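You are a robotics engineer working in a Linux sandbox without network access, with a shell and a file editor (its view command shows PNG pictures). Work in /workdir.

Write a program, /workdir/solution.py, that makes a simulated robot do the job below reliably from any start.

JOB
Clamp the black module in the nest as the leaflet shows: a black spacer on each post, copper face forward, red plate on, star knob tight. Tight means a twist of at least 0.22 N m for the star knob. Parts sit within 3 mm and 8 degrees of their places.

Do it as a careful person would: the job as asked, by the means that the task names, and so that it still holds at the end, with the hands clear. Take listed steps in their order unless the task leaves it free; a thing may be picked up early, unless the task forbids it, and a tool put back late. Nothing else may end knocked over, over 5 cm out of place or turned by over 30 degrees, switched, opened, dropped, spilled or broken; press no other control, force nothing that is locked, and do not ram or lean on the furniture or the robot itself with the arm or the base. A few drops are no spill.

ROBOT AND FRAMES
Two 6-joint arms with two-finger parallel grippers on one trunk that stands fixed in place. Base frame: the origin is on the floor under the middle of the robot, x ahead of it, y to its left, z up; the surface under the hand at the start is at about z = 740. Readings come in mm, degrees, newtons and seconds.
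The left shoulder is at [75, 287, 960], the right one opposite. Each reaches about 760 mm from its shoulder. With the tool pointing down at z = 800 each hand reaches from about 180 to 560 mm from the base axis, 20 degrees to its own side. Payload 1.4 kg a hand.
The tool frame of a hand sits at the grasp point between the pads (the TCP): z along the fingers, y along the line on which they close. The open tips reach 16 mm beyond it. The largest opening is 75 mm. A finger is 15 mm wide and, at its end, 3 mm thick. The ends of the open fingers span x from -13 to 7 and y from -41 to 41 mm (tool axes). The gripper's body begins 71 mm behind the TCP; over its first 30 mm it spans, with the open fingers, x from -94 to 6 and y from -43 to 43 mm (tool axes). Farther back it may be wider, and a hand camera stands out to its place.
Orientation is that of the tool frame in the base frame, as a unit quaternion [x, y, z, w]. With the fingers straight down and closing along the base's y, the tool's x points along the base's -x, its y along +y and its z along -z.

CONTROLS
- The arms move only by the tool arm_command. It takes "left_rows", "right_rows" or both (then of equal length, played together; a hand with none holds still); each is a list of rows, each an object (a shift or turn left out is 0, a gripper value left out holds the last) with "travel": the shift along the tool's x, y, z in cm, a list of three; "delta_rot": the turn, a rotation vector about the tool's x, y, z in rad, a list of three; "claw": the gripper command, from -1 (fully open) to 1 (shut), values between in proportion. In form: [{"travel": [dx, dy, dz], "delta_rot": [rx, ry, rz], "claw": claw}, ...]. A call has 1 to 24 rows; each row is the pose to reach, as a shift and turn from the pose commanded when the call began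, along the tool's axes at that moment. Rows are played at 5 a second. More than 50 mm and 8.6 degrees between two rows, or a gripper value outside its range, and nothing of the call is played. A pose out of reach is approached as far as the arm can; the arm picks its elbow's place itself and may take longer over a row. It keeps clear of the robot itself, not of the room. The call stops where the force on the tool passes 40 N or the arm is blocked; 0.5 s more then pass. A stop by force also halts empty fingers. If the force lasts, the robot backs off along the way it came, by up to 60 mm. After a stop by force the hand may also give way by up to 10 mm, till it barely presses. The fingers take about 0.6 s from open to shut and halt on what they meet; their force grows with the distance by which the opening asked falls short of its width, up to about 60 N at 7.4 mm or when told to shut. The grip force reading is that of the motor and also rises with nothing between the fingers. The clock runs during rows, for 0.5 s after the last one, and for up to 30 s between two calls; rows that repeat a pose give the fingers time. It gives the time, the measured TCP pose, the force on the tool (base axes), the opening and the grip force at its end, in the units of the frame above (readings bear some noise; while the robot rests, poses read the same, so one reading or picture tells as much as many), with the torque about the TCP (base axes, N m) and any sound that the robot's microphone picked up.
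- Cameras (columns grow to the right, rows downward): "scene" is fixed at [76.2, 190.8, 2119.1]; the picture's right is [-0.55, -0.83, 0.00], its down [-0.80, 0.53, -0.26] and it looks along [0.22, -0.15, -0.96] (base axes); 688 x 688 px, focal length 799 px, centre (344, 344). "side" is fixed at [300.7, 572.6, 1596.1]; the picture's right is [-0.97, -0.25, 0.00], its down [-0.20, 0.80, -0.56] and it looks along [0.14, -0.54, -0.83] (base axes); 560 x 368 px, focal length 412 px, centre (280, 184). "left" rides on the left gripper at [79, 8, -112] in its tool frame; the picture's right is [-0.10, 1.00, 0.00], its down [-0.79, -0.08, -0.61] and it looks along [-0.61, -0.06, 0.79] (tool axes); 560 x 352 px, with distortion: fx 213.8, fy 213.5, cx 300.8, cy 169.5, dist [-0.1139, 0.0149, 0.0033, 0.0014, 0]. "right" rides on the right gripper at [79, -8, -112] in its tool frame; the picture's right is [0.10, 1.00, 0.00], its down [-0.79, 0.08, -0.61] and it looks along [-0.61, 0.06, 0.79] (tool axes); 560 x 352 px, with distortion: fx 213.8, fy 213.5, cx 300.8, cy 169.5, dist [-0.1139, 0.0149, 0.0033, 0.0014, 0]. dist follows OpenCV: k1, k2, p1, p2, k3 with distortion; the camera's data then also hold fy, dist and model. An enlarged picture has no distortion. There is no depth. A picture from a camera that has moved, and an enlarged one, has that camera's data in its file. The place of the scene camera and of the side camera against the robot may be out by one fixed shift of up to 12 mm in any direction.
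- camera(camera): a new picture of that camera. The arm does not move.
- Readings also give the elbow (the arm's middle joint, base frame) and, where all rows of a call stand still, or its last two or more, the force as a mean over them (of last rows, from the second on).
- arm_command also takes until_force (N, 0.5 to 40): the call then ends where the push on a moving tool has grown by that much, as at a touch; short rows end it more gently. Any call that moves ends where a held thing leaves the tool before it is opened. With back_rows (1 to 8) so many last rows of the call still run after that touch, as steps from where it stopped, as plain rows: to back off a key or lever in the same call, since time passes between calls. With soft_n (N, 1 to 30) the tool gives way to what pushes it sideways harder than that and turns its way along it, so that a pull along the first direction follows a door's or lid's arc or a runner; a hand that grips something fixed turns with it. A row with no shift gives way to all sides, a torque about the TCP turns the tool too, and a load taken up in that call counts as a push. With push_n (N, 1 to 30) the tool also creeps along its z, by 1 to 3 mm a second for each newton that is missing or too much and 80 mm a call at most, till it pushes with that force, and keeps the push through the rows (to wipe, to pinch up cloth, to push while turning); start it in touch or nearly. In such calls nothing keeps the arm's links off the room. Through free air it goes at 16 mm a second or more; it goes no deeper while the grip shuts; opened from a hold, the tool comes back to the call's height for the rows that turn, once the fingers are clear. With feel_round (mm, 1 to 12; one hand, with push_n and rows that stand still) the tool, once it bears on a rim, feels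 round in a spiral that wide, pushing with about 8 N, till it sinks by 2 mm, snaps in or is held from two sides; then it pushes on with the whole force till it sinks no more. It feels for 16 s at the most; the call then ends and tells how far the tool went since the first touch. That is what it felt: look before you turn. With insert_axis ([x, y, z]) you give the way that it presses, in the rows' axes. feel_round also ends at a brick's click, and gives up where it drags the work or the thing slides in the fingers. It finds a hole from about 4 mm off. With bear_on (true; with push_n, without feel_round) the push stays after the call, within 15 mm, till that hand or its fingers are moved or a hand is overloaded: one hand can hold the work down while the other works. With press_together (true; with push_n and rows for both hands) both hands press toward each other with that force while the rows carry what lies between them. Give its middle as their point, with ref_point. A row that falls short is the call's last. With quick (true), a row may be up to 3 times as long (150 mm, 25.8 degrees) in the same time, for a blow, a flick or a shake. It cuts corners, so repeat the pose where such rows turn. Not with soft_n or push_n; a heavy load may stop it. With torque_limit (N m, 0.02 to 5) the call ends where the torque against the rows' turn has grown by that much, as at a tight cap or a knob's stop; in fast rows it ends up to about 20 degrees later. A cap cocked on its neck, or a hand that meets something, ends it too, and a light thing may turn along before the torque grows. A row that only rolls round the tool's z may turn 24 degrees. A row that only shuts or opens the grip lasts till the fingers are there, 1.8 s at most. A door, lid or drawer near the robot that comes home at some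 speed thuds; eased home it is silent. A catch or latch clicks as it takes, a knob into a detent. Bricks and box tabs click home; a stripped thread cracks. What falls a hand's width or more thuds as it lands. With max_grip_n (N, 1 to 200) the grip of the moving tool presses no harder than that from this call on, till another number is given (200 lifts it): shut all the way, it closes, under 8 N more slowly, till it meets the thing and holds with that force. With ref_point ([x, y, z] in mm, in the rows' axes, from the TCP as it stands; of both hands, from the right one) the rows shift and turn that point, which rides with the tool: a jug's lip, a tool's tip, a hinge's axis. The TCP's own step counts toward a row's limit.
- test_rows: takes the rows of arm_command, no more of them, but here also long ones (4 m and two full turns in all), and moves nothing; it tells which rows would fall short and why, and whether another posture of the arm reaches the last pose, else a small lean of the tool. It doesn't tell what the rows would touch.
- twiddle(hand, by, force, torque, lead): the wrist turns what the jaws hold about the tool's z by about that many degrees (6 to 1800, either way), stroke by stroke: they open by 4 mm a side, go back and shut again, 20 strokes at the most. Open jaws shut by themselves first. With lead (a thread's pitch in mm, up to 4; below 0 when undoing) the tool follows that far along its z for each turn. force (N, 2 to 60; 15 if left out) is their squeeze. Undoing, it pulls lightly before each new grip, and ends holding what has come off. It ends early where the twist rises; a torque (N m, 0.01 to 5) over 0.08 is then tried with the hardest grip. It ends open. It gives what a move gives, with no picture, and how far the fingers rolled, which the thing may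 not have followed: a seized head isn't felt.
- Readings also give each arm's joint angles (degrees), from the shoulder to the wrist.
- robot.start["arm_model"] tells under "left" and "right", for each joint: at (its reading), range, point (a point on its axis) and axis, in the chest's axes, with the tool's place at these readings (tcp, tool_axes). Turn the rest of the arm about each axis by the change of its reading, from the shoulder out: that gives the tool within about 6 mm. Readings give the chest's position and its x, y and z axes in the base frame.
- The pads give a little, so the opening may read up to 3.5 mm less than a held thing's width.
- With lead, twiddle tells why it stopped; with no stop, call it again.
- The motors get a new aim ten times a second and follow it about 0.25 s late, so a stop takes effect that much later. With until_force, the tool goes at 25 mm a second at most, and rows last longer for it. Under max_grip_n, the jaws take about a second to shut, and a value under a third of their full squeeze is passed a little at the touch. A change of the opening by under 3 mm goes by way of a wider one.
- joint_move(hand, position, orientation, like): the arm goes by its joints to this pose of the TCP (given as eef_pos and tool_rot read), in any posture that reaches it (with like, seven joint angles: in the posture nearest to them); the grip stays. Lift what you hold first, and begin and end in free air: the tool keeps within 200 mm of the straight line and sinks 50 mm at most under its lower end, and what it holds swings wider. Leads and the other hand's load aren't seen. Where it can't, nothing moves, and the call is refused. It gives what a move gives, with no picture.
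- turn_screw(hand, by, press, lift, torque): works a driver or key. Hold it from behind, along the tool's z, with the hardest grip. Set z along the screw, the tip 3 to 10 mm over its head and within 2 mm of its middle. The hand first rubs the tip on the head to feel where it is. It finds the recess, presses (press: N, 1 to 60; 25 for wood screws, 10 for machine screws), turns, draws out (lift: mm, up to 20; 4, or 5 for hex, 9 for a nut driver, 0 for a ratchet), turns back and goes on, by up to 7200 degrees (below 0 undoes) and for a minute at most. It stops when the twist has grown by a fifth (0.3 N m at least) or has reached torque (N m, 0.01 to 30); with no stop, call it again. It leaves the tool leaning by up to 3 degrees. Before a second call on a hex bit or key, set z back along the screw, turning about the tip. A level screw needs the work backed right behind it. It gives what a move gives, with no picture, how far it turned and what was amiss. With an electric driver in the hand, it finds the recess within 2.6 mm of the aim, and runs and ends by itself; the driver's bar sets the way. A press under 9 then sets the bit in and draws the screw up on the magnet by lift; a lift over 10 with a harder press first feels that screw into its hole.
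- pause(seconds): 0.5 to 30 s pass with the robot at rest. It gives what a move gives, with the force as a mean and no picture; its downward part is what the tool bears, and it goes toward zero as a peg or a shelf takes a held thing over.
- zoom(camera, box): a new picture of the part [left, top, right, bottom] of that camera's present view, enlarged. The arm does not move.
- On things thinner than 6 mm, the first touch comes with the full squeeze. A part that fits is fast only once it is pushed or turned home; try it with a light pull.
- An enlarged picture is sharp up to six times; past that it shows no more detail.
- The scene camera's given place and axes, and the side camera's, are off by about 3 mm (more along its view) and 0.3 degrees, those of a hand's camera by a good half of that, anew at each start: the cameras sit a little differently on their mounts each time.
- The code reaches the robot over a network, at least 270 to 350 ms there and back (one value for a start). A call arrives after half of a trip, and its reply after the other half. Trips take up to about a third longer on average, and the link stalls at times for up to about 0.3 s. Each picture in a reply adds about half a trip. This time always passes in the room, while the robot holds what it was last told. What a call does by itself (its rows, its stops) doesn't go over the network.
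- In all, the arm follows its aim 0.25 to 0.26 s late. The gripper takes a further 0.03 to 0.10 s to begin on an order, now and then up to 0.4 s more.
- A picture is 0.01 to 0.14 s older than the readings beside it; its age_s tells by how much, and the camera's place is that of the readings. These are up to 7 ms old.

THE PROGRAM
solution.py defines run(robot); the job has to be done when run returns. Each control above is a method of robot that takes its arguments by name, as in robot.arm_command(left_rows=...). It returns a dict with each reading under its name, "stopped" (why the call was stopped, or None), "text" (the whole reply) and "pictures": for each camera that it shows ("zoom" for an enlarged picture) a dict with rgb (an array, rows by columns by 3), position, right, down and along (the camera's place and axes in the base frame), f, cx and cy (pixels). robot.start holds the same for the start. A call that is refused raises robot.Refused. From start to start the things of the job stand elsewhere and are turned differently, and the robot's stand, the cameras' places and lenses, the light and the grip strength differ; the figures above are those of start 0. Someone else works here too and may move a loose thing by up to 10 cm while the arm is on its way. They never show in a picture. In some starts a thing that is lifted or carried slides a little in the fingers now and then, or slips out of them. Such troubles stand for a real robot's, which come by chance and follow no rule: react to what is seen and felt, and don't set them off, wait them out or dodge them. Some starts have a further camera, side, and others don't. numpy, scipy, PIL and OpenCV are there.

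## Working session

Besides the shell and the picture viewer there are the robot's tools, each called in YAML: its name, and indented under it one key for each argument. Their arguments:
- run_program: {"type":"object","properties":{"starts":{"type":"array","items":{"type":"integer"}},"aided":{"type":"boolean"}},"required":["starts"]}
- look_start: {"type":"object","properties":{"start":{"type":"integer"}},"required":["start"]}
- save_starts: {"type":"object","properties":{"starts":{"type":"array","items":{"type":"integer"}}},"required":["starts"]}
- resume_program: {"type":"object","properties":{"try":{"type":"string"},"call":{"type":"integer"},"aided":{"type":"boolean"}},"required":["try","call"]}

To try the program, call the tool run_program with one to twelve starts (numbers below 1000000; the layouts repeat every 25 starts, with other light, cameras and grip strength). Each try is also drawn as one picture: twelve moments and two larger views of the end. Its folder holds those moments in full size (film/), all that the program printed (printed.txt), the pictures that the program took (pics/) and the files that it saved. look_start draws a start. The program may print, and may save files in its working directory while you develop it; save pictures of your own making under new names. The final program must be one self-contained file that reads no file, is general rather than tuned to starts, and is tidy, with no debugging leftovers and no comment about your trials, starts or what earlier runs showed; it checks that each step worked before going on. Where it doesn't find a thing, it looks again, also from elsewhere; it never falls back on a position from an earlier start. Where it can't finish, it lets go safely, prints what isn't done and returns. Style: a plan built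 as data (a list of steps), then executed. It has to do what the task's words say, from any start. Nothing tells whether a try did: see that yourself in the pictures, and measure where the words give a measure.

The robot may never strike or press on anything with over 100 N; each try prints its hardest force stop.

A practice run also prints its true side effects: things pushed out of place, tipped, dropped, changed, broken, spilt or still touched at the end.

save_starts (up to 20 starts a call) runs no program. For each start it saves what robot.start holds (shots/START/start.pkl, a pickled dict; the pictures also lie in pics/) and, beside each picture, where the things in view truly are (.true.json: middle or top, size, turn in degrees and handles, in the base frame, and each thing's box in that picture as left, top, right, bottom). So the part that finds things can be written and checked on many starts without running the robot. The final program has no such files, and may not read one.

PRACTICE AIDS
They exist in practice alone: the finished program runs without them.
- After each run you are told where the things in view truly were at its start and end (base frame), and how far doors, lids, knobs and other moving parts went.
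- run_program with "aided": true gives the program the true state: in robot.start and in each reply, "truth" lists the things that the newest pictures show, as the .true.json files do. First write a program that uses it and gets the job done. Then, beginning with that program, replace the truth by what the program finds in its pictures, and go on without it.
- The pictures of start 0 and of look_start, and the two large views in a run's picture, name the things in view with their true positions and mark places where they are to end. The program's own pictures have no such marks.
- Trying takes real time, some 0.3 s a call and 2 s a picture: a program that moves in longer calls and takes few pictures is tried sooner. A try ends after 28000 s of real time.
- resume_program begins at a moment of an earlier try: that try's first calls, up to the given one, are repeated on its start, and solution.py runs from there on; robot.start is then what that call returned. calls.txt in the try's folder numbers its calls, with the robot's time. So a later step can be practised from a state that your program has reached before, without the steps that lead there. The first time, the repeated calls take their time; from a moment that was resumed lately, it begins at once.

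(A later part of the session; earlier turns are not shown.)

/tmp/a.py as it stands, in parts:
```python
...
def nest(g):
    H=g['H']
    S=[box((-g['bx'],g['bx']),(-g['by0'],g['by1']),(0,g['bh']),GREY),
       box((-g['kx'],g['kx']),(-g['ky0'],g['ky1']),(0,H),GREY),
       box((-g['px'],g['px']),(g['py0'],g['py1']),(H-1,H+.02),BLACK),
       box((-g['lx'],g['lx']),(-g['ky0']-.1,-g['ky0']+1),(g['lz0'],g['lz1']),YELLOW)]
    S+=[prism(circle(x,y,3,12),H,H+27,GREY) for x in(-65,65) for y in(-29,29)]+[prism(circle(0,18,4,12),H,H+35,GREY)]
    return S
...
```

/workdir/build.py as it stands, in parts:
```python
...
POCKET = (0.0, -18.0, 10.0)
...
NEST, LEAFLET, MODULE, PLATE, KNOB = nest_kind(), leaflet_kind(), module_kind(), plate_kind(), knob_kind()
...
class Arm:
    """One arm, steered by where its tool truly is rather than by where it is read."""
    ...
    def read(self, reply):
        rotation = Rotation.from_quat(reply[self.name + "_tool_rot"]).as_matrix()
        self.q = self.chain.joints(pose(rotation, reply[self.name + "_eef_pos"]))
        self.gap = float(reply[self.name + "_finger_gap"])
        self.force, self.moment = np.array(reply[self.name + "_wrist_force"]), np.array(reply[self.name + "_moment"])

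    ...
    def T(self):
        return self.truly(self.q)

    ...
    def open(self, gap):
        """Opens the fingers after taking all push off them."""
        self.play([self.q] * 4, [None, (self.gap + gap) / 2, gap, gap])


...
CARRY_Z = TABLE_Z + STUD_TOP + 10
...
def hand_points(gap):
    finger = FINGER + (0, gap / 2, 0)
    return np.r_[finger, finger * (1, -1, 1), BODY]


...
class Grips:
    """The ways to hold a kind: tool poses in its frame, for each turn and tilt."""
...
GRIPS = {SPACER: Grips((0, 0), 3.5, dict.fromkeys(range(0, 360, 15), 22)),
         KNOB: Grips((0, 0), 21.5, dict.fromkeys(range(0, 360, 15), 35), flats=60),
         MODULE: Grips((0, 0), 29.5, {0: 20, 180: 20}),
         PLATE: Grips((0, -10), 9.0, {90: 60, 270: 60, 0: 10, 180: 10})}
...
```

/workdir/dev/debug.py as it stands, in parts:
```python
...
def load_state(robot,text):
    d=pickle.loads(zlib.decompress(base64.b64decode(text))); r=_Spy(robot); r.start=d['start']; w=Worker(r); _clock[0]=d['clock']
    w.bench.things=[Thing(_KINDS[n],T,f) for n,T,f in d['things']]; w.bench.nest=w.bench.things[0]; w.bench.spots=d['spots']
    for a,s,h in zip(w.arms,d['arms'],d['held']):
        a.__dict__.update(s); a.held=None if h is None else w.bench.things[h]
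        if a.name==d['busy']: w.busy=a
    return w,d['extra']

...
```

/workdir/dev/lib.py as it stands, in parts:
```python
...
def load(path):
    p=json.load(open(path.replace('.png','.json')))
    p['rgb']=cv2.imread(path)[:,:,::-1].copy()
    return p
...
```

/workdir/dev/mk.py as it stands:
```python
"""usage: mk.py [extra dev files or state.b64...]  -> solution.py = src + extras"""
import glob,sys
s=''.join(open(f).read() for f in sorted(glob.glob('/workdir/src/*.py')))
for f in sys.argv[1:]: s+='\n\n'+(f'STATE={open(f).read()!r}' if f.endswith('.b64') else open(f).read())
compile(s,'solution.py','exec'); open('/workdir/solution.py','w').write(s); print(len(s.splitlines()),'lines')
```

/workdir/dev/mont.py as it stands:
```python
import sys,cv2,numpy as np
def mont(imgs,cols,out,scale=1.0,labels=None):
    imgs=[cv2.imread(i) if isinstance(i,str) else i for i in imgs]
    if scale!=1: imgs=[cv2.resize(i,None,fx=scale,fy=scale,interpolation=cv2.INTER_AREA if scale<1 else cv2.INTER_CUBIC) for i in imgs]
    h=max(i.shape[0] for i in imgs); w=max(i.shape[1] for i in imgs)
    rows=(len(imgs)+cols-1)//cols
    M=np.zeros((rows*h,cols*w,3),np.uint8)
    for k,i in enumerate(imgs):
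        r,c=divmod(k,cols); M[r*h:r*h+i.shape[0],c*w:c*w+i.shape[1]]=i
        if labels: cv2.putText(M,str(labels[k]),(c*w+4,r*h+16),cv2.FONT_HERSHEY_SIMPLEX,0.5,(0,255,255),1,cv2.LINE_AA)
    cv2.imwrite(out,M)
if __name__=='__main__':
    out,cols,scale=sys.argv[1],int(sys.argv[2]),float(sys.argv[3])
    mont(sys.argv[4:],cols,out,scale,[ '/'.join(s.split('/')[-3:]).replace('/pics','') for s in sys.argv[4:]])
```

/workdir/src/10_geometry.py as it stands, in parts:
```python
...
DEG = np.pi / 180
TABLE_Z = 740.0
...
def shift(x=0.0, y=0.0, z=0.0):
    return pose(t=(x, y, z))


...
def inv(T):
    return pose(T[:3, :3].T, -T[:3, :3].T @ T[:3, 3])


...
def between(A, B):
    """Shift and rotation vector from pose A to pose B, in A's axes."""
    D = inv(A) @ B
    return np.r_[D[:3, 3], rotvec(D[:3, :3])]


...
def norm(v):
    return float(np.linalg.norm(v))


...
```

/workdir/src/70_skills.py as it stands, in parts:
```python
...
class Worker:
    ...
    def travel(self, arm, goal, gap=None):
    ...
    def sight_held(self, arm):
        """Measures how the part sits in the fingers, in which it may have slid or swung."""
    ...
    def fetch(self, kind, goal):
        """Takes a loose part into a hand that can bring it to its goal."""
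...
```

run_program:
  starts: [60,62,64,50,51,53,55,56,58,59,77,82]

```text
start 60: the program ran to its end; ended at 793 s after 355 calls; force stops 0; side effects: none; picture: runs/017_start60/film.png
truly, at the start (base frame, mm): sample module middle [348.0, 168.0, 761.0], turned 85.0 degrees; clamp plate middle [474.0, -275.0, 750.0], turned 148.0 degrees; nest spacer middle [301.0, 63.0, 748.0], turned 14.0 degrees; nest spacer middle [540.0, 318.0, 748.0], turned -157.0 degrees; nest spacer middle [314.0, 344.0, 748.0], turned 97.0 degrees; nest spacer middle [427.0, 210.0, 748.0], turned -97.0 degrees; star knob middle [385.0, 44.0, 757.0], turned 10.0 degrees; nest leaflet middle [635.0, 37.0, 873.0], turned -93.0 degrees
truly, at the end (base frame, mm): sample module middle [435.0, 28.0, 771.0], turned -90.0 degrees; clamp plate middle [454.0, 28.0, 802.0], turned -90.0 degrees; nest spacer middle [482.0, -38.0, 784.0], turned -15.0 degrees; nest spacer middle [424.0, -38.0, 784.0], turned 124.0 degrees; nest spacer middle [424.0, 92.0, 784.0], turned 62.0 degrees; nest spacer middle [482.0, 92.0, 784.0], turned -104.0 degrees; star knob middle [471.0, 27.0, 815.0], turned -14.0 degrees; long sleeve middle [398.0, -675.0, 773.0], turned -90.0 degrees; electronic load middle [383.0, 770.0, 799.0], turned -90.0 degrees; long sleeve middle [463.0, -675.0, 773.0], turned -90.0 degrees
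The module is clamped and the knob is tight.

start 62: the program ran to its end; ended at 757 s after 340 calls; force stops 0; side effects: none; picture: runs/017_start62/film.png
truly, at the start (base frame, mm): sample module middle [445.0, 130.0, 761.0], turned -145.0 degrees; clamp plate middle [443.0, -274.0, 750.0], turned 13.0 degrees; nest spacer middle [522.0, 97.0, 748.0], turned 27.0 degrees; nest spacer middle [374.0, 276.0, 748.0], turned -166.0 degrees; nest spacer middle [323.0, 178.0, 748.0], turned -13.0 degrees; nest spacer middle [412.0, 56.0, 748.0], turned 109.0 degrees; star knob middle [420.0, -154.0, 757.0], turned 63.0 degrees
truly, at the end (base frame, mm): sample module middle [485.0, -73.0, 771.0], turned -90.0 degrees; clamp plate middle [504.0, -73.0, 802.0], turned -90.0 degrees; nest spacer middle [474.0, -138.0, 784.0], turned 13.0 degrees; nest spacer middle [532.0, -8.0, 784.0], turned 173.0 degrees; nest spacer middle [474.0, -8.0, 784.0], turned -32.0 degrees; nest spacer middle [532.0, -138.0, 784.0], turned 51.0 degrees; star knob middle [521.0, -73.0, 815.0], turned 30.0 degrees; electronic load middle [433.0, 670.0, 799.0], turned -90.0 degrees
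The module is clamped and the knob is tight.

start 64: the program ran to its end; ended at 817 s after 371 calls; force stops 0; side effects: none; picture: runs/017_start64/film.png
truly, at the start (base frame, mm): sample module middle [493.0, -83.0, 761.0], turned 121.0 degrees; clamp plate middle [469.0, -217.0, 750.0], turned 154.0 degrees; nest spacer middle [572.0, 398.0, 748.0], turned 91.0 degrees; nest spacer middle [429.0, 377.0, 748.0], turned -40.0 degrees; nest spacer middle [459.0, 123.0, 748.0], turned -87.0 degrees; nest spacer middle [445.0, 255.0, 748.0], turned 106.0 degrees; star knob middle [415.0, 9.0, 757.0], turned 24.0 degrees; long sleeve middle [498.0, -625.0, 773.0], turned -90.0 degrees; long sleeve middle [563.0, -625.0, 773.0], turned -90.0 degrees
truly, at the end (base frame, mm): sample module middle [535.0, 78.0, 771.0], turned -90.0 degrees; clamp plate middle [552.0, 77.0, 802.0], turned -90.0 degrees; nest spacer middle [582.0, 12.0, 784.0], turned 46.0 degrees; nest spacer middle [582.0, 142.0, 784.0], turned -74.0 degrees; nest spacer middle [524.0, 12.0, 784.0], turned -95.0 degrees; nest spacer middle [524.0, 142.0, 784.0], turned 90.0 degrees; star knob middle [571.0, 77.0, 815.0], turned 3.0 degrees; long sleeve middle [498.0, -625.0, 773.0], turned -90.0 degrees
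The module is clamped and the knob is tight.

start 50: the program ran to its end; ended at 902 s after 392 calls; force stops 0; side effects: none; picture: runs/017_start50/film.png
truly, at the start (base frame, mm): sample module middle [440.0, -178.0, 761.0], turned -173.0 degrees; clamp plate middle [491.0, -267.0, 750.0], turned 170.0 degrees; nest spacer middle [478.0, 379.0, 748.0], turned 25.0 degrees; nest spacer middle [421.0, 319.0, 748.0], turned 32.0 degrees; nest spacer middle [454.0, 30.0, 748.0], turned 23.0 degrees; nest spacer middle [446.0, 175.0, 748.0], turned -136.0 degrees; star knob middle [445.0, -104.0, 757.0], turned -23.0 degrees; long sleeve middle [498.0, -675.0, 773.0], turned -90.0 degrees; long sleeve middle [563.0, -675.0, 773.0], turned -90.0 degrees; electronic load middle [483.0, 770.0, 799.0], turned -90.0 degrees
truly, at the end (base frame, mm): sample module middle [535.0, 28.0, 771.0], turned -90.0 degrees; clamp plate middle [553.0, 27.0, 802.0], turned -90.0 degrees; nest spacer middle [524.0, -38.0, 784.0], turned -23.0 degrees; nest spacer middle [524.0, 92.0, 784.0], turned 36.0 degrees; nest spacer middle [582.0, -38.0, 784.0], turned 10.0 degrees; nest spacer middle [582.0, 92.0, 784.0], turned -137.0 degrees; star knob middle [571.0, 27.0, 815.0], turned -38.0 degrees; long sleeve middle [498.0, -675.0, 773.0], turned -90.0 degrees
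Trouble (put a spacer on post 3): the spacer is not where it was seen
The module is clamped and the knob is tight.

start 51: the program ran to its end; ended at 777 s after 341 calls; force stops 0; side effects: none; picture: runs/017_start51/film.png
truly, at the start (base frame, mm): sample module middle [322.0, 36.0, 761.0], turned 67.0 degrees; clamp plate middle [422.0, -221.0, 750.0], turned -124.0 degrees; nest spacer middle [359.0, 176.0, 748.0], turned 74.0 degrees; nest spacer middle [476.0, 199.0, 748.0], turned -172.0 degrees; nest spacer middle [382.0, 21.0, 748.0], turned 86.0 degrees; nest spacer middle [318.0, 170.0, 748.0], turned 6.0 degrees; star knob middle [292.0, -120.0, 757.0], turned -14.0 degrees; nest leaflet middle [632.0, 71.0, 873.0], turned -86.0 degrees
truly, at the end (base frame, mm): sample module middle [435.0, 28.0, 771.0], turned -90.0 degrees; clamp plate middle [452.0, 26.0, 802.0], turned -90.0 degrees; nest spacer middle [482.0, 92.0, 784.0], turned 49.0 degrees; nest spacer middle [424.0, 92.0, 784.0], turned 151.0 degrees; nest spacer middle [424.0, -38.0, 784.0], turned 39.0 degrees; nest spacer middle [482.0, -38.0, 784.0], turned -22.0 degrees; star knob middle [471.0, 27.0, 815.0], turned -32.0 degrees; long sleeve middle [398.0, -675.0, 773.0], turned -90.0 degrees; electronic load middle [383.0, 770.0, 799.0], turned -90.0 degrees; long sleeve middle [463.0, -675.0, 773.0], turned -90.0 degrees
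Trouble (put a spacer on post 4): the spacer is not where it was seen
The module is clamped and the knob is tight.

start 53: the program ran to its end; ended at 843 s after 375 calls; force stops 0; side effects: none; picture: runs/017_start53/film.png
truly, at the start (base frame, mm): sample module middle [339.0, -299.0, 761.0], turned -109.0 degrees; clamp plate middle [485.0, -368.0, 750.0], turned 69.0 degrees; nest spacer middle [317.0, -129.0, 748.0], turned -82.0 degrees; nest spacer middle [417.0, 126.0, 748.0], turned 121.0 degrees; nest spacer middle [489.0, 247.0, 748.0], turned 35.0 degrees; nest spacer middle [338.0, 124.0, 748.0], turned 149.0 degrees; star knob middle [343.0, -210.0, 757.0], turned -21.0 degrees; nest leaflet middle [636.0, -32.0, 873.0], turned -90.0 degrees
truly, at the end (base frame, mm): sample module middle [435.0, -74.0, 771.0], turned -90.0 degrees; clamp plate middle [453.0, -74.0, 802.0], turned -90.0 degrees; nest spacer middle [482.0, -8.0, 784.0], turned -81.0 degrees; nest spacer middle [424.0, -8.0, 784.0], turned 102.0 degrees; nest spacer middle [424.0, -138.0, 784.0], turned -3.0 degrees; nest spacer middle [482.0, -138.0, 784.0], turned 113.0 degrees; star knob middle [471.0, -73.0, 815.0], turned -94.0 degrees; electronic load middle [383.0, 670.0, 799.0], turned -90.0 degrees; long sleeve middle [398.0, -775.0, 773.0], turned -90.0 degrees
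Trouble (put the red plate on): the plate has slid in the fingers
The module is clamped and the knob is tight.

start 55: the program ran to its end; ended at 814 s after 357 calls; force stops 0; side effects: none; picture: runs/017_start55/film.png
truly, at the start (base frame, mm): sample module middle [583.0, 237.0, 761.0], turned 154.0 degrees; clamp plate middle [520.0, -331.0, 750.0], turned -69.0 degrees; nest spacer middle [441.0, 177.0, 748.0], turned 136.0 degrees; nest spacer middle [384.0, 123.0, 748.0], turned 5.0 degrees; nest spacer middle [484.0, 82.0, 748.0], turned 44.0 degrees; nest spacer middle [402.0, -110.0, 748.0], turned -117.0 degrees; star knob middle [408.0, 1.0, 757.0], turned 89.0 degrees; nest leaflet middle [739.0, -58.0, 873.0], turned -86.0 degrees
truly, at the end (base frame, mm): sample module middle [535.0, -73.0, 771.0], turned -90.0 degrees; clamp plate middle [553.0, -72.0, 802.0], turned -90.0 degrees; nest spacer middle [524.0, -8.0, 784.0], turned 124.0 degrees; nest spacer middle [582.0, -8.0, 784.0], turned -16.0 degrees; nest spacer middle [524.0, -138.0, 784.0], turned 11.0 degrees; nest spacer middle [582.0, -138.0, 784.0], turned -128.0 degrees; star knob middle [571.0, -73.0, 815.0], turned 0.0 degrees; electronic load middle [483.0, 670.0, 799.0], turned -90.0 degrees
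Trouble (put a spacer on post 4): the spacer is not where it was seen
The module is clamped and the knob is tight.

start 56: the program ran to its end; ended at 675 s after 318 calls; force stops 0; side effects: none; picture: runs/017_start56/film.png
truly, at the start (base frame, mm): sample module middle [464.0, 33.0, 761.0], turned -111.0 degrees; clamp plate middle [495.0, -400.0, 750.0], turned 38.0 degrees; nest spacer middle [413.0, -167.0, 748.0], turned 157.0 degrees; nest spacer middle [553.0, 124.0, 748.0], turned -170.0 degrees; nest spacer middle [396.0, -56.0, 748.0], turned 28.0 degrees; nest spacer middle [529.0, 14.0, 748.0], turned 118.0 degrees; star knob middle [473.0, -196.0, 757.0], turned -110.0 degrees; electronic load middle [483.0, 620.0, 799.0], turned -90.0 degrees
truly, at the end (base frame, mm): sample module middle [442.0, 48.0, 750.0], turned -108.0 degrees; clamp plate middle [495.0, -400.0, 750.0], turned 38.0 degrees; nest spacer middle [582.0, -188.0, 784.0], turned 153.0 degrees; nest spacer middle [524.0, -188.0, 784.0], turned 153.0 degrees; nest spacer middle [582.0, -58.0, 784.0], turned 19.0 degrees; nest spacer middle [524.0, -58.0, 784.0], turned 97.0 degrees; star knob middle [473.0, -196.0, 757.0], turned -110.0 degrees; electronic load middle [483.0, 620.0, 799.0], turned -90.0 degrees
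Trouble (put the module in its pocket, copper face forward): the module has slipped out
Trouble (free the hand): the right arm stopped in row 1 (right hand): the held thing left the tool; the commanded pose is now the measured one
Trouble (put the module in its pocket, copper face forward): no module is to be seen
Trouble (put the module in its pocket, copper face forward): no module is to be seen
Trouble (put the module in its pocket, copper face forward): no module is to be seen
Trouble (put the module in its pocket, copper face forward): no module is to be seen
Trouble (put the module in its pocket, copper face forward): no module is to be seen
Not done: put the module in its pocket, copper face forward; put the red plate on; set the star knob on the stud; tighten the star knob; check the plate and take the hands clear

start 58: the program ran to its end; ended at 700 s after 319 calls; force stops 0; side effects: none; picture: runs/017_start58/film.png
truly, at the start (base frame, mm): sample module middle [373.0, -154.0, 761.0], turned 59.0 degrees; clamp plate middle [476.0, -335.0, 750.0], turned -88.0 degrees; nest spacer middle [497.0, -222.0, 748.0], turned 106.0 degrees; nest spacer middle [504.0, 201.0, 748.0], turned 97.0 degrees; nest spacer middle [408.0, 142.0, 748.0], turned 102.0 degrees; nest spacer middle [531.0, 253.0, 748.0], turned 143.0 degrees; star knob middle [391.0, -319.0, 757.0], turned 83.0 degrees; electronic load middle [433.0, 670.0, 799.0], turned -90.0 degrees
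truly, at the end (base frame, mm): sample module middle [486.0, -72.0, 771.0], turned -90.0 degrees; clamp plate middle [503.0, -72.0, 802.0], turned -90.0 degrees; nest spacer middle [532.0, -138.0, 784.0], turned 111.0 degrees; nest spacer middle [474.0, -138.0, 784.0], turned 61.0 degrees; nest spacer middle [532.0, -8.0, 784.0], turned 83.0 degrees; nest spacer middle [474.0, -8.0, 784.0], turned 117.0 degrees; star knob middle [521.0, -73.0, 815.0], turned 32.0 degrees; electronic load middle [433.0, 670.0, 799.0], turned -90.0 degrees
The module is clamped and the knob is tight.

start 59: the program ran to its end; ended at 828 s after 362 calls; force stops 0; side effects: none; picture: runs/017_start59/film.png
truly, at the start (base frame, mm): sample module middle [364.0, 200.0, 761.0], turned -94.0 degrees; clamp plate middle [564.0, -292.0, 750.0], turned 36.0 degrees; nest spacer middle [359.0, 321.0, 748.0], turned -31.0 degrees; nest spacer middle [410.0, 174.0, 748.0], turned -47.0 degrees; nest spacer middle [370.0, 104.0, 748.0], turned -90.0 degrees; nest spacer middle [605.0, 387.0, 748.0], turned -52.0 degrees; star knob middle [421.0, -106.0, 757.0], turned 157.0 degrees; long sleeve middle [448.0, -675.0, 773.0], turned -90.0 degrees; long sleeve middle [513.0, -675.0, 773.0], turned -90.0 degrees
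truly, at the end (base frame, mm): sample module middle [485.0, 27.0, 771.0], turned -90.0 degrees; clamp plate middle [502.0, 27.0, 802.0], turned -90.0 degrees; nest spacer middle [532.0, 92.0, 784.0], turned -68.0 degrees; nest spacer middle [474.0, 92.0, 784.0], turned -54.0 degrees; nest spacer middle [532.0, -38.0, 784.0], turned -106.0 degrees; nest spacer middle [474.0, -37.0, 784.0], turned -104.0 degrees; star knob middle [521.0, 27.0, 815.0], turned 94.0 degrees; long sleeve middle [448.0, -675.0, 773.0], turned -90.0 degrees; electronic load middle [433.0, 770.0, 799.0], turned -90.0 degrees; long sleeve middle [513.0, -675.0, 773.0], turned -90.0 degrees
The module is clamped and the knob is tight.

start 77: the program ran to its end; ended at 784 s after 330 calls; force stops 0; side effects: none; picture: runs/017_start77/film.png
truly, at the start (base frame, mm): sample module middle [345.0, 41.0, 761.0], turned -64.0 degrees; clamp plate middle [390.0, -362.0, 750.0], turned 172.0 degrees; nest spacer middle [539.0, 303.0, 748.0], turned 141.0 degrees; nest spacer middle [414.0, 312.0, 748.0], turned 64.0 degrees; nest spacer middle [577.0, 197.0, 748.0], turned -168.0 degrees; nest spacer middle [350.0, 137.0, 748.0], turned 156.0 degrees; star knob middle [328.0, -214.0, 757.0], turned 170.0 degrees; nest leaflet middle [642.0, -71.0, 873.0], turned -87.0 degrees
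truly, at the end (base frame, mm): sample module middle [435.0, -74.0, 771.0], turned -90.0 degrees; clamp plate middle [453.0, -73.0, 802.0], turned -90.0 degrees; nest spacer middle [424.0, -8.0, 784.0], turned 102.0 degrees; nest spacer middle [482.0, -8.0, 784.0], turned 32.0 degrees; nest spacer middle [424.0, -138.0, 784.0], turned -163.0 degrees; nest spacer middle [482.0, -138.0, 784.0], turned 118.0 degrees; star knob middle [471.0, -73.0, 815.0], turned 110.0 degrees; electronic load middle [383.0, 670.0, 799.0], turned -90.0 degrees; long sleeve middle [398.0, -775.0, 773.0], turned -90.0 degrees
The module is clamped and the knob is tight.

start 82: the program ran to its end; ended at 598 s after 298 calls; force stops 0; side effects: none; picture: runs/017_start82/film.png
truly, at the start (base frame, mm): sample module middle [441.0, 135.0, 761.0], turned 172.0 degrees; clamp plate middle [586.0, -265.0, 750.0], turned -155.0 degrees; nest spacer middle [302.0, -78.0, 748.0], turned 77.0 degrees; nest spacer middle [440.0, 70.0, 748.0], turned 179.0 degrees; nest spacer middle [293.0, 125.0, 748.0], turned 25.0 degrees; nest spacer middle [344.0, 19.0, 748.0], turned -120.0 degrees; star knob middle [262.0, 49.0, 757.0], turned 34.0 degrees; nest leaflet middle [641.0, 53.0, 873.0], turned -93.0 degrees
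truly, at the end (base frame, mm): sample module middle [352.0, 52.0, 750.0], turned -175.0 degrees; clamp plate middle [586.0, -265.0, 750.0], turned -155.0 degrees; nest spacer middle [482.0, -138.0, 784.0], turned 55.0 degrees; nest spacer middle [424.0, -138.0, 784.0], turned 154.0 degrees; nest spacer middle [482.0, -8.0, 784.0], turned -2.0 degrees; nest spacer middle [424.0, -8.0, 784.0], turned -140.0 degrees; star knob middle [262.0, 49.0, 757.0], turned 34.0 degrees; electronic load middle [383.0, 670.0, 799.0], turned -90.0 degrees; long sleeve middle [398.0, -775.0, 773.0], turned -90.0 degrees
Trouble (put the module in its pocket, copper face forward): the right arm stopped in row 6 (right hand): the held thing left the tool; the commanded pose is now the measured one
Trouble (put the module in its pocket, copper face forward): no module is to be seen
Trouble (put the module in its pocket, copper face forward): the module is not where it was seen
Trouble (put the module in its pocket, copper face forward): the module is not where it was seen
Trouble (put the module in its pocket, copper face forward): no module is to be seen
Trouble (put the module in its pocket, copper face forward): no module is to be seen
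Not done: put the module in its pocket, copper face forward; put the red plate on; set the star knob on the stud; tighten the star knob; check the plate and take the hands clear
```

```bash
cd /workdir && python3 dev/stat.py 017 && for r in 56 82; do echo == $r; awk '/STEP 5/{f=1} f' runs/017_start$r/log.txt | head -50; done
```

```text
017_start50 [96]TROU:spacer [125]wigg:spacer [263]wigg:knob [274]wigg:knob [284]wigg:knob
017_start51 [132]TROU:spacer [154]wigg:spacer
017_start53 [188]TROU:plate [239]wigg:knob [251]wigg:knob [262]wigg:knob [274]wigg:knob
017_start55 [129]TROU:spacer [249]wigg:knob
017_start56 [57]wigg:spacer [91]wigg:spacer [161]wigg:spacer [186]TROU:module [187]STOP:module [187]TROU:module [214]TROU:module [239]TROU:module [265]TROU:module [290]TROU:module [315]TROU:module
017_start58 [81]wigg:spacer [194]wigg:plate
017_start59 [216]wigg:plate [218]wigg:plate
017_start60 [149]wigg:spacer [160]wigg:spacer
017_start62 [148]wigg:spacer [159]wigg:spacer
017_start64 [60]wigg:spacer [69]wigg:spacer [71]wigg:spacer
017_start77 [65]wigg:spacer [147]wigg:spacer [229]wigg:knob
017_start82 [111]wigg:spacer [181]STOP:module [181]TROU:module [209]TROU:module [228]TROU:module [246]TROU:module [270]TROU:module [296]TROU:module
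calibrate - 143 min [  0.7 204. ] med [  0.9 332. ] max [  1. 542.]
confirm knob 30 min [ 0.17  0.69 32.    0.91] med [ 0.72  0.97 38.5   0.96] max [  1.1    1.   137.     0.98]
confirm module 10 min [ 0.41  0.82 47.    0.83] med [ 0.65  0.98 77.    0.92] max [ 0.97  1.   90.    0.93]
confirm plate 10 min [ 0.14  0.73 11.    0.97] med [  0.53   0.97 110.5    0.98] max [  0.81   1.   149.     0.99]
confirm spacer 48 min [ 0.1   0.94 16.    0.93] med [ 0.37  1.   28.    0.97] max [ 0.82  1.   34.    1.  ]
seen knob 15 min [ 0.22 -2.2 ] med [1.03 0.2 ] max [5.46 8.4 ]
seen module 10 min [ 0.14 -0.8 ] med [0.82 0.45] max [1.49 1.4 ]
seen plate 11 min [ 0.54 -0.9 ] med [0.82 0.1 ] max [ 3.49 19.8 ]
seen spacer 56 min [ 0.2 -2.2] med [ 1.16 -0.3 ] max [ 7.14 27.1 ]
shut knob 10 min [-1.  -1.  -1.8 35.2] med [ 0.2   0.6  -1.35 35.5 ] max [ 2.3  1.2  2.  35.8]
shut module 16 min [-2.  -1.4 -2.  19. ] med [-0.25  0.1  -0.7  19.2 ] max [ 1.1  1.4  1.2 19.6]
shut plate 14 min [-2.3 -1.5 -1.6 11.3] med [-0.5   0.15 -0.8  11.65] max [ 1.   1.8  0.  60. ]
shut spacer 49 min [-2.4 -2.3 -1.8 20.1] med [-0.6  0.1 -0.6 20.6] max [ 2.7  1.8  0.9 21.1]
sight knob 30 min [ 0.56 27.    0.94] med [ 0.97 70.    1.  ] max [ 1. 94.  1.]
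sight module 50 min [ 0.48 22.    0.74] med [  0.98 133.     1.  ] max [  1. 186.   1.]
sight plate 42 min [ 0.97 93.    0.97] med [  1.  132.5   1. ] max [  1. 171.   1.]
sight spacer 154 min [0. 0. 0.] med [ 1. 79.  1.] max [  1. 149.   1.]
sight_held knob 36 min [ 0.87 44.  ] med [ 0.98 61.5 ] max [ 1. 79.]
sight_held module 29 min [ 0.29 18.  ] med [ 0.94 71.  ] max [  1. 125.]
sight_held plate 35 min [ 0.29 38.  ] med [  0.92 134.  ] max [  1. 172.]
sight_held spacer 145 min [0. 0.] med [ 0.97 47.  ] max [ 1. 85.]
sight_nest knob 70 min [  0.78 213.  ] med [  0.94 297.5 ] max [  0.99 465.  ]
sight_nest module 30 min [  0.94 246.  ] med [  0.96 332.  ] max [  0.99 380.  ]
sight_nest plate 32 min [ 0.72 36.  ] med [  0.98 430.  ] max [  1. 569.]
sight_nest spacer 160 min [  0.9 256. ] med [  0.97 386.5 ] max [  1. 551.]
trimmed knob 15 min [ 0.14 13.7 ] med [ 0.41 15.3 ] max [ 0.91 18.2 ]
trimmed module 10 min [ 0.42 28.  ] med [ 0.59 29.8 ] max [ 1.12 32.6 ]
trimmed plate 11 min [ 0.22 23.3 ] med [ 0.45 27.8 ] max [ 0.81 30.  ]
trimmed spacer 56 min [ 0.  27.9] med [ 0.45 32.2 ] max [ 1.39 35.7 ]
== 56
[176] STEP 5 put the module in its pocket, copper face forward
[176] STATE 5
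[176] transfer module right True 20 22.28
[178]  fit 63 sight 0.93 42 [ 0.6 -0.3  0.1 -0.   0.1  0.3]
[178]  fit 64 sight 0.62 18 [ 0.2  1.1 -0.4 -0.  -0.1  2. ]
[178] sight [(0.93, 42, 0.92)]
[180]  fit 65 sight 0.99 173 [ 0.7 -0.2  1.4 -0.3  0.1 -0.2]
[180] sight [(0.99, 173, 1.0)]
[184]  fit 66 sight 0.97 180 [ 0.5  0.4  0.2 -0.2  0.1 -0.1]
[184] sight [(0.97, 180, 1.0)]
[185] shut [ 0.3  0.  -1.5 -0.1 -0.1  0.2] 19.5
[186] TROUBLE put the module in its pocket, copper face forward the module has slipped out
[187] STOPPED stopped in row 1 (right hand): the held thing left the tool; the commanded pose is now the measured one
[187] TROUBLE free the hand the right arm stopped in row 1 (right hand): the held thing left the tool; the commanded pose is now the measured one
[188] STEP 5 put the module in its pocket, copper face forward
[188] STATE 5
[214] TROUBLE put the module in its pocket, copper face forward no module is to be seen
[215] STEP 5 put the module in its pocket, copper face forward
[215] STATE 5
[239] TROUBLE put the module in its pocket, copper face forward no module is to be seen
[240] STEP 5 put the module in its pocket, copper face forward
[240] STATE 5
[265] TROUBLE put the module in its pocket, copper face forward no module is to be seen
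[266] STEP 5 put the module in its pocket, copper face forward
[266] STATE 5
[290] TROUBLE put the module in its pocket, copper face forward no module is to be seen
[291] STEP 5 put the module in its pocket, copper face forward
[291] STATE 5
[315] TROUBLE put the module in its pocket, copper face forward no module is to be seen
== 82
[151] STEP 5 put the module in its pocket, copper face forward
[151] STATE 5
[151] transfer module left False 10 33.27
[156]  fit 54 sight 1.0 28 [-0.2 -0.4 -0.2 -0.  -0.1 -0.1]
[156]  fit 55 sight 0.5 17 [ 0.1  2.8  0.1 -0.   0.1 -0.4]
[156] sight [(1.0, 28, 0.92)]
[158]  fit 56 sight 0.96 121 [-0.3  0.9  0.1 -0.1 -0.1 -0.2]
[158] sight [(0.96, 121, 1.0)]
[162]  fit 57 sight 0.99 151 [-1.2 -1.1 -0.3 -0.1 -0.1  0.3]
[162] sight [(0.99, 151, 1.0)]
[163] shut [-1.7  0.3 -1.  -0.1 -0.2 -0.4] 19.2
[169] transfer module right True 10 17.18
[174]  fit 58 sight 0.99 91 [ 0.7 -0.2  0.8 -0.  -0.1  0.2]
[174]  fit 59 sight 0.59 17 [ 1.1  1.   0.6 -0.   0.1  0.9]
[174] sight [(0.99, 91, 0.91)]
[176]  fit 60 sight 0.98 174 [ 0.7 -0.3  1.7 -0.1 -0.3  0.1]
[176] sight [(0.98, 174, 1.0)]
[179]  fit 61 sight 0.99 180 [ 0.1 -0.2  0.8 -0.1 -0.3  0.2]
[179] sight [(0.99, 180, 1.0)]
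[180] shut [-0.4  0.2 -1.3  0.  -0.  -0.2] 19.3
[181] STOPPED stopped in row 6 (right hand): the held thing left the tool; the commanded pose is now the measured one
[181] TROUBLE put the module in its pocket, copper face forward the right arm stopped in row 6 (right hand): the held thing left the tool; the commanded pose is now the measured one
[182] STEP 5 put the module in its pocket, copper face forward
[182] STATE 5
[209] TROUBLE put the module in its pocket, copper face forward no module is to be seen
[210] STEP 5 put the module in its pocket, copper face forward
[210] STATE 5
[225] transfer module left True 27 21.56
[228]  fit 62 sight 0.38 21 [ 0.2 -0.3  0.   0.   0.  -0. ]
[228]  fit 63 sight 0.48 22 [ 3.1  1.2 -0.3 -0.  -0.   3.5]
[228] sight [(0.48, 22, 0.75)]
[228] TROUBLE put the module in its pocket, copper face forward the module is not where it was seen
[229] STEP 5 put the module in its pocket, copper face forward
[229] STATE 5
[243] transfer module left True 27 21.56
[246]  fit 64 sight 0.36 20 [-0.4 -0.7 -0.   0.  -0.  -0.2]
[246]  fit 65 sight 0.48 23 [ 1.7  1.8 -0.1 -0.  -0.   3.3]
[246] sight [(0.48, 23, 0.74)]
[246] TROUBLE put the module in its pocket, copper face forward the module is not where it was seen
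[247] STEP 5 put the module in its pocket, copper face forward
[247] STATE 5
[270] TROUBLE put the module in its pocket, copper face forward no module is to be seen
[271] STEP 5 put the module in its pocket, copper face forward
[271] STATE 5
[296] TROUBLE put the module in its pocket, copper face forward no module is to be seen
```

View /workdir/runs/017_start56/film.png

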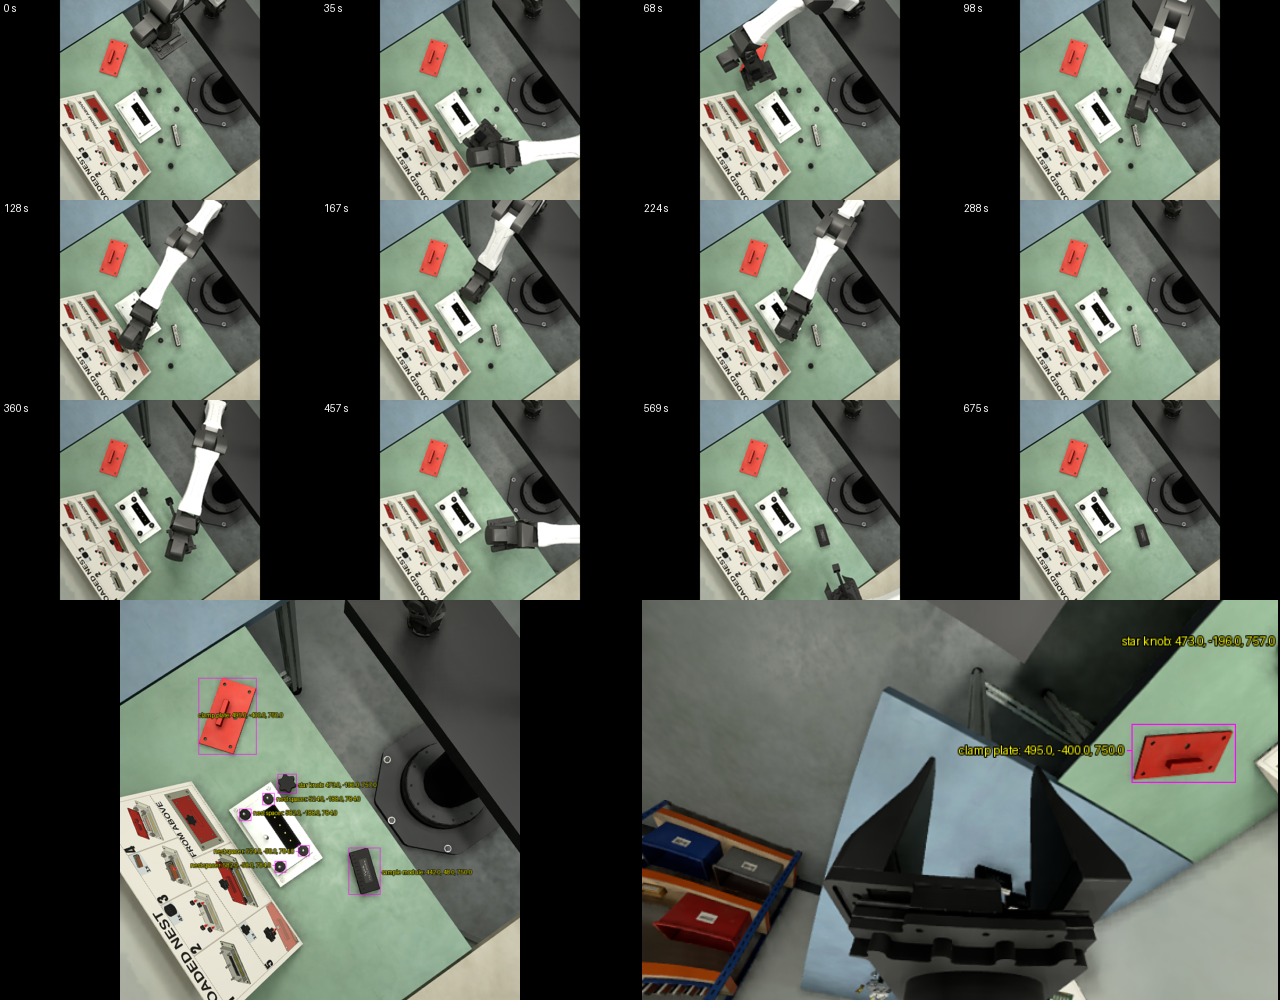

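```bash
cd /workdir && head -5 runs/017_start56/calls.txt | cut -c1-300; grep -E '^(18[2-9]) ' runs/017_start56/calls.txt | cut -c1-900; echo; grep -E '^(179|18[0-3]) ' runs/017_start82/calls.txt | cut -c1-900; ls runs/017_start56 | grep -v '^f[0-9]'; ls runs/017_start56/film; ls runs/017_start56/pics | tail -5; awk '/STEP 6/{f=1} f' runs/017_start53/log.txt | head -32
```

```text
1 3.8 s arm_command
2 4.9 s joint_move
3 8.8 s arm_command
4 9.9 s joint_move
5 10.2 s zoom
182 353.5 s arm_command
183 354.6 s arm_command
184 354.9 s zoom
185 357.1 s arm_command
186 359.3 s arm_command
187 360.5 s arm_command
188 363.0 s arm_command
189 363.5 s zoom

179 338.5 s zoom
180 340.9 s arm_command
181 343.9 s arm_command
182 345.9 s arm_command
183 346.2 s zoom
calls.txt
film
film.png
log.txt
pics
printed.txt
solution.py
state0.b64
state123.b64
state176.b64
state188.b64
state215.b64
state240.b64
state266.b64
state291.b64
state36.b64
state74.b64
state97.b64
00_0s.png
01_35s.png
02_68s.png
03_98s.png
04_128s.png
05_167s.png
06_224s.png
07_288s.png
08_360s.png
09_457s.png
10_569s.png
11_675s.png
356_zoom.png
357_zoom.json
357_zoom.png
358_zoom.json
358_zoom.png
[175] STEP 6 put the red plate on
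[175] STATE 6
[175] transfer plate right True 0 14.22
[178]  fit 61 sight 1.0 106 [ 0.  -0.1  0.1  0.  -0.  -0.1]
[178]  fit 62 sight 1.0 107 [ 0.  0.  0.  0. -0. -0.]
[178] sight [(1.0, 107, 0.97)]
[180]  fit 63 sight 1.0 93 [ 2.   0.2 -0.2  0.  -0.   0.2]
[180] sight [(1.0, 93, 1.0)]
[183]  fit 64 sight 1.0 122 [ 0.5 -0.6  0.2  0.  -0.1  0.2]
[183] sight [(1.0, 122, 1.0)]
[184] shut [-0.2 -0.  -0.3 -0.1 -0.1 -0. ] 11.6
[188]  fit 65 sight_held 0.29 38 [ 0.4 -0.  -0.1 -0.  -0.   0. ]
[188]  fit 66 sight_held 0.99 92 [ -0.3   0.2 -11.1   0.1   1.1   0. ]
[188] TROUBLE put the red plate on the plate has slid in the fingers
[196] STEP 6 put the red plate on
[196] STATE 6
[196] transfer plate right True 0 14.25
[198]  fit 67 sight 1.0 104 [ 0.1 -0.4  0.2  0.  -0.   0.6]
[198]  fit 68 sight 1.0 104 [-0.  0.  0.  0. -0. -0.]
[198] sight [(1.0, 104, 0.97)]
[200]  fit 69 sight 1.0 123 [ 1.1 -0.1 -0.3  0.  -0.   0.2]
[200] sight [(1.0, 123, 1.0)]
[204]  fit 70 sight 1.0 123 [ 1.1 -0.2  0.4  0.  -0.   0.1]
[204] sight [(1.0, 123, 1.0)]
[205] shut [-0.3  0.3 -0.8 -0.2 -0.2  0.1] 11.6
[209]  fit 71 sight_held 0.99 132 [ 0.9  0.1  0.   0.  -0.   0.1]
[210]  fit 72 sight_nest 0.98 85 [-0.9 -0.2  0.1  0.  -0.   0.1]
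[212]  fit 73 sight_nest 0.98 87 [-0.2 -0.1 -0.1 -0.   0.   0. ]
[212] above [ 0.4  0.9 30.1] [0. 0.]
[213] trimmed [ 0.3 -0.3 28.3]
[214] down [ 0.3 -1.3 14.3] [-2.3 -2.  -1.3]
[215] down [ 0.6 -0.7  3. ] [ 0.1  0.8 -1.2]
```

```bash
cd /workdir && python3 - <<'E'
import glob,re,numpy as np
num=lambda s:[float(x) for x in re.findall(r'-?\d+\.?\d*(?:e-?\d+)?',s)]
import collections
C=collections.Counter()
for f in sorted(glob.glob('runs/01[5-7]*/log.txt')+glob.glob('runs/008*/log.txt')):
    kind='-'; first=False; out=[]
    for l in open(f):
        p=l.split()
        if len(p)<2 or not l.startswith('['): continue
        if p[1]=='transfer': kind=p[2]
        if p[1]=='shut': first=True; C[kind]+=1
        if p[1]=='above': first=False
        if p[1]=='fit' and p[3]=='sight_held' and first:
            v=num(l.split('sight_held')[1])
            if np.linalg.norm(v[2:5])>2.2 or v[0]<.8: out.append((p[0],kind,v))
    if out: print(f.split('/')[1],out)
print(C)
E
```

```text
015_start25 [('[160]', 'module', [0.38, 57.0, 0.1, -0.5, -0.1, -0.1, -0.4, -0.4]), ('[160]', 'module', [0.6, 92.0, 2.9, -1.0, 2.0, -0.4, -1.8, -0.4]), ('[179]', 'module', [0.77, 50.0, -0.1, 0.1, -0.9, 0.0, 0.0, -0.0]), ('[206]', 'plate', [1.0, 142.0, -2.3, -0.6, 0.2, -0.4, 0.3, -0.0]), ('[252]', 'knob', [0.18, 13.0, -0.0, 0.3, 0.0, 0.1, 0.1, 0.0]), ('[252]', 'knob', [0.93, 71.0, -1.7, -1.8, -2.1, -0.4, 0.1, 0.2])]
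015_start26 [('[109]', 'spacer', [0.46, 17.0, 0.4, -0.2, -0.4, -0.0, -0.1, -0.0])]
015_start29 [('[131]', 'spacer', [0.02, 1.0, -0.1, -0.0, 0.1, -0.0, 0.0, 0.0]), ('[131]', 'spacer', [1.0, 69.0, 2.1, 0.0, -1.8, 0.0, -0.0, 0.1])]
015_start31 [('[50]', 'spacer', [0.66, 46.0, 0.1, -0.6, 0.0, -0.0, 0.2, 0.1]), ('[145]', 'spacer', [0.17, 7.0, 0.3, 0.1, -0.3, 0.0, -0.1, -0.0]), ('[170]', 'module', [0.0, 0.0, -0.0, -0.0, 0.0, -0.0, 0.0, -0.0]), ('[170]', 'module', [0.81, 72.0, 1.0, -1.3, 2.0, -0.4, -0.8, -0.7])]
015_start32 [('[195]', 'module', [0.47, 44.0, -0.1, -0.5, 0.5, -0.2, 0.1, -0.4])]
016_start30 [('[159]', 'module', [0.57, 85.0, -0.5, -0.5, -0.5, 0.0, 0.1, 0.0]), ('[159]', 'module', [0.91, 153.0, -1.7, -0.4, -5.1, 0.1, 1.8, 0.1])]
016_start33 [('[75]', 'spacer', [0.0, 0.0, 0.0, 0.0, 0.0, 0.0, 0.0, -0.0]), ('[75]', 'spacer', [1.0, 65.0, -4.9, -3.1, -0.4, -1.1, 1.3, 0.1])]
016_start52 [('[56]', 'spacer', [1.0, 72.0, -1.8, -1.8, -0.7, -0.1, 0.1, -0.0]), ('[197]', 'spacer', [0.96, 73.0, -0.1, -3.4, -0.7, 0.1, -0.1, -0.0]), ('[225]', 'module', [0.74, 106.0, -0.7, -0.6, 2.0, -0.0, 0.3, 0.1])]
016_start54 [('[148]', 'module', [0.3, 39.0, -0.3, -1.3, -0.1, -0.0, 0.0, 0.2]), ('[148]', 'module', [0.97, 114.0, -0.4, -1.4, -6.5, -0.1, -0.3, 0.0]), ('[174]', 'plate', [0.66, 86.0, -0.2, -0.8, -1.6, -0.2, 0.4, 0.0]), ('[174]', 'plate', [1.0, 129.0, -0.3, 0.7, -6.6, 0.2, 1.0, 0.1])]
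016_start57 [('[121]', 'spacer', [0.99, 67.0, -0.4, -0.7, -2.2, -0.2, 0.1, 0.0]), ('[147]', 'spacer', [1.0, 68.0, 1.2, -3.0, -1.7, -0.3, -0.1, 0.0]), ('[174]', 'module', [0.83, 140.0, 0.0, -0.8, -2.9, -0.1, 0.6, -0.0]), ('[193]', 'module', [0.71, 66.0, 1.0, -0.6, -1.0, -0.2, 0.0, -0.1]), ('[285]', 'plate', [1.0, 150.0, 0.6, 0.1, -3.9, -0.1, -0.4, 0.1])]
017_start50 [('[80]', 'spacer', [0.98, 63.0, -1.1, -0.4, 2.5, -0.3, 0.5, -0.0]), ('[143]', 'spacer', [1.0, 66.0, 1.9, -2.1, -1.0, -0.0, 0.0, 0.0]), ('[188]', 'module', [0.79, 33.0, -0.3, 0.2, -0.5, 0.0, 0.0, -0.1])]
017_start51 [('[174]', 'module', [0.78, 105.0, 0.5, -0.9, 0.9, -0.0, -0.1, 0.1]), ('[174]', 'module', [0.75, 103.0, -0.9, -0.9, 2.3, -0.0, 0.9, 0.1])]
017_start53 [('[188]', 'plate', [0.29, 38.0, 0.4, -0.0, -0.1, -0.0, -0.0, 0.0]), ('[188]', 'plate', [0.99, 92.0, -0.3, 0.2, -11.1, 0.1, 1.1, 0.0])]
017_start58 [('[75]', 'spacer', [1.0, 64.0, -2.2, -2.2, -0.1, -0.2, 0.2, 0.0]), ('[164]', 'module', [0.51, 65.0, -0.4, -1.1, -1.2, -0.0, 0.1, -0.0]), ('[164]', 'module', [0.98, 125.0, -0.0, -0.9, -5.2, -0.1, -1.0, 0.2])]
017_start59 [('[166]', 'module', [0.29, 18.0, 0.7, 0.1, 0.7, -0.0, 0.2, -0.0])]
017_start60 [('[140]', 'spacer', [0.99, 85.0, 3.8, -0.6, -0.7, -0.1, -0.4, -0.0]), ('[222]', 'plate', [0.87, 124.0, 1.8, -0.5, -1.2, -0.1, -0.2, 0.0]), ('[222]', 'plate', [0.86, 121.0, 2.3, -0.5, -1.2, -0.2, -0.2, 0.0])]
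017_start62 [('[85]', 'spacer', [0.98, 47.0, -1.6, -1.7, 2.6, -0.2, 0.2, -0.0])]
017_start77 [('[57]', 'spacer', [1.0, 82.0, 0.6, -2.1, -0.6, -0.1, -0.0, -0.0]), ('[195]', 'plate', [0.54, 73.0, 0.8, 0.4, -0.7, 0.1, 0.2, 0.2]), ('[195]', 'plate', [0.99, 132.0, 0.7, -0.8, -5.3, -0.3, 1.1, 0.1])]
Counter({'spacer': 110, 'module': 35, 'plate': 30, 'knob': 23})
```

```bash
cd /workdir && python3 - <<'E'
exec(open('dev/lib.py').read())
ims=[]
for run,ns in (('017_start53',(64,66,71)),('017_start56',(66,)),('017_start82',(61,63))):
    for n in ns: ims.append(cv2.imread(f'runs/{run}/f{n:03d}.jpg'))
print([i.shape for i in ims])
ims=[cv2.resize(i,(560,352)) for i in ims]
cv2.imwrite('/tmp/a.png',np.vstack([np.hstack(ims[:3]),np.hstack(ims[3:])]))
E
```

```text
[(350, 560, 3), (350, 560, 3), (350, 560, 3), (350, 560, 3), (350, 560, 3), (350, 560, 3)]
```

View /tmp/a.png

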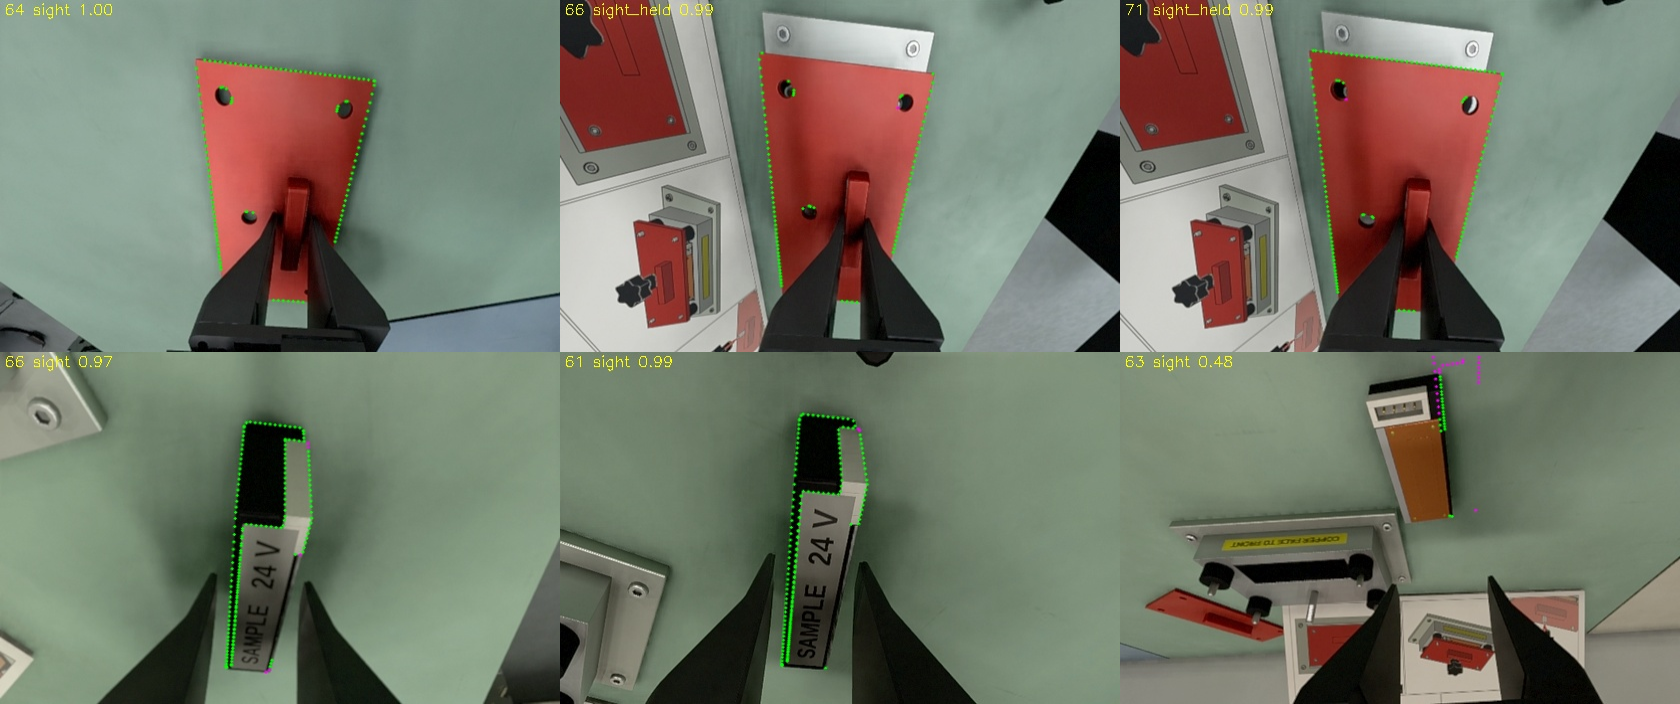

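```bash
cd /workdir && cat dev/p4.py | head -30; python3 - <<'E'
exec(open('dev/lib.py').read())
st=pickle.load(open(sorted(glob.glob('shots/*/start.pkl'))[0],'rb'))
class R: start=st
a=Arm(R,'left'); print(a.chain.range/DEG, a.chain.links, a.chain.base, a.chain.wrist, a.chain.offset)
print(len(hand_points(30)))
E
```

```text
def PROBE(robot):
    global TIGHT,GUARD
    TIGHT=[.5,.8,1.2][int(abs(robot.start['left_eef_pos'][0]*10))%3]; GUARD=TIGHT+.4; note('TIGHT',TIGHT)
[[-173.    148.  ]
 [ -87.98  118.02]
 [ -11.79  161.21]
 [ -74.24  101.76]
 [ -88.     88.  ]
 [-118.    118.  ]] [264.03 252.22  74.05] [ 60.1 300.  959.9] [ -44.07   -0.06 -166.3 ] 19.96118999999999
392
```

```bash
cd /workdir && cat > dev/p5.py <<'E'
GRIPS[MODULE]=Grips((0, 0), 14, {0: 20, 180: 20})
def run(robot):
    w,i=load_state(robot,STATE)
    t=w.fetch(MODULE,w.bench.nest.T@shift(*POCKET)); arm=t.arm
    w.sight_held(arm); print('slid',between(inv(t.grip),arm.grip),arm.gap)
    w.travel(arm,shift(z=CARRY_Z-TABLE_Z-10)@t.goal@t.grip)
    w.sight_held(arm); print('slid',between(inv(t.grip),arm.grip),arm.gap)
E
python3 dev/mk.py dev/debug.py runs/017_start56/state176.b64 dev/p5.py
```

```text
1515 lines
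```

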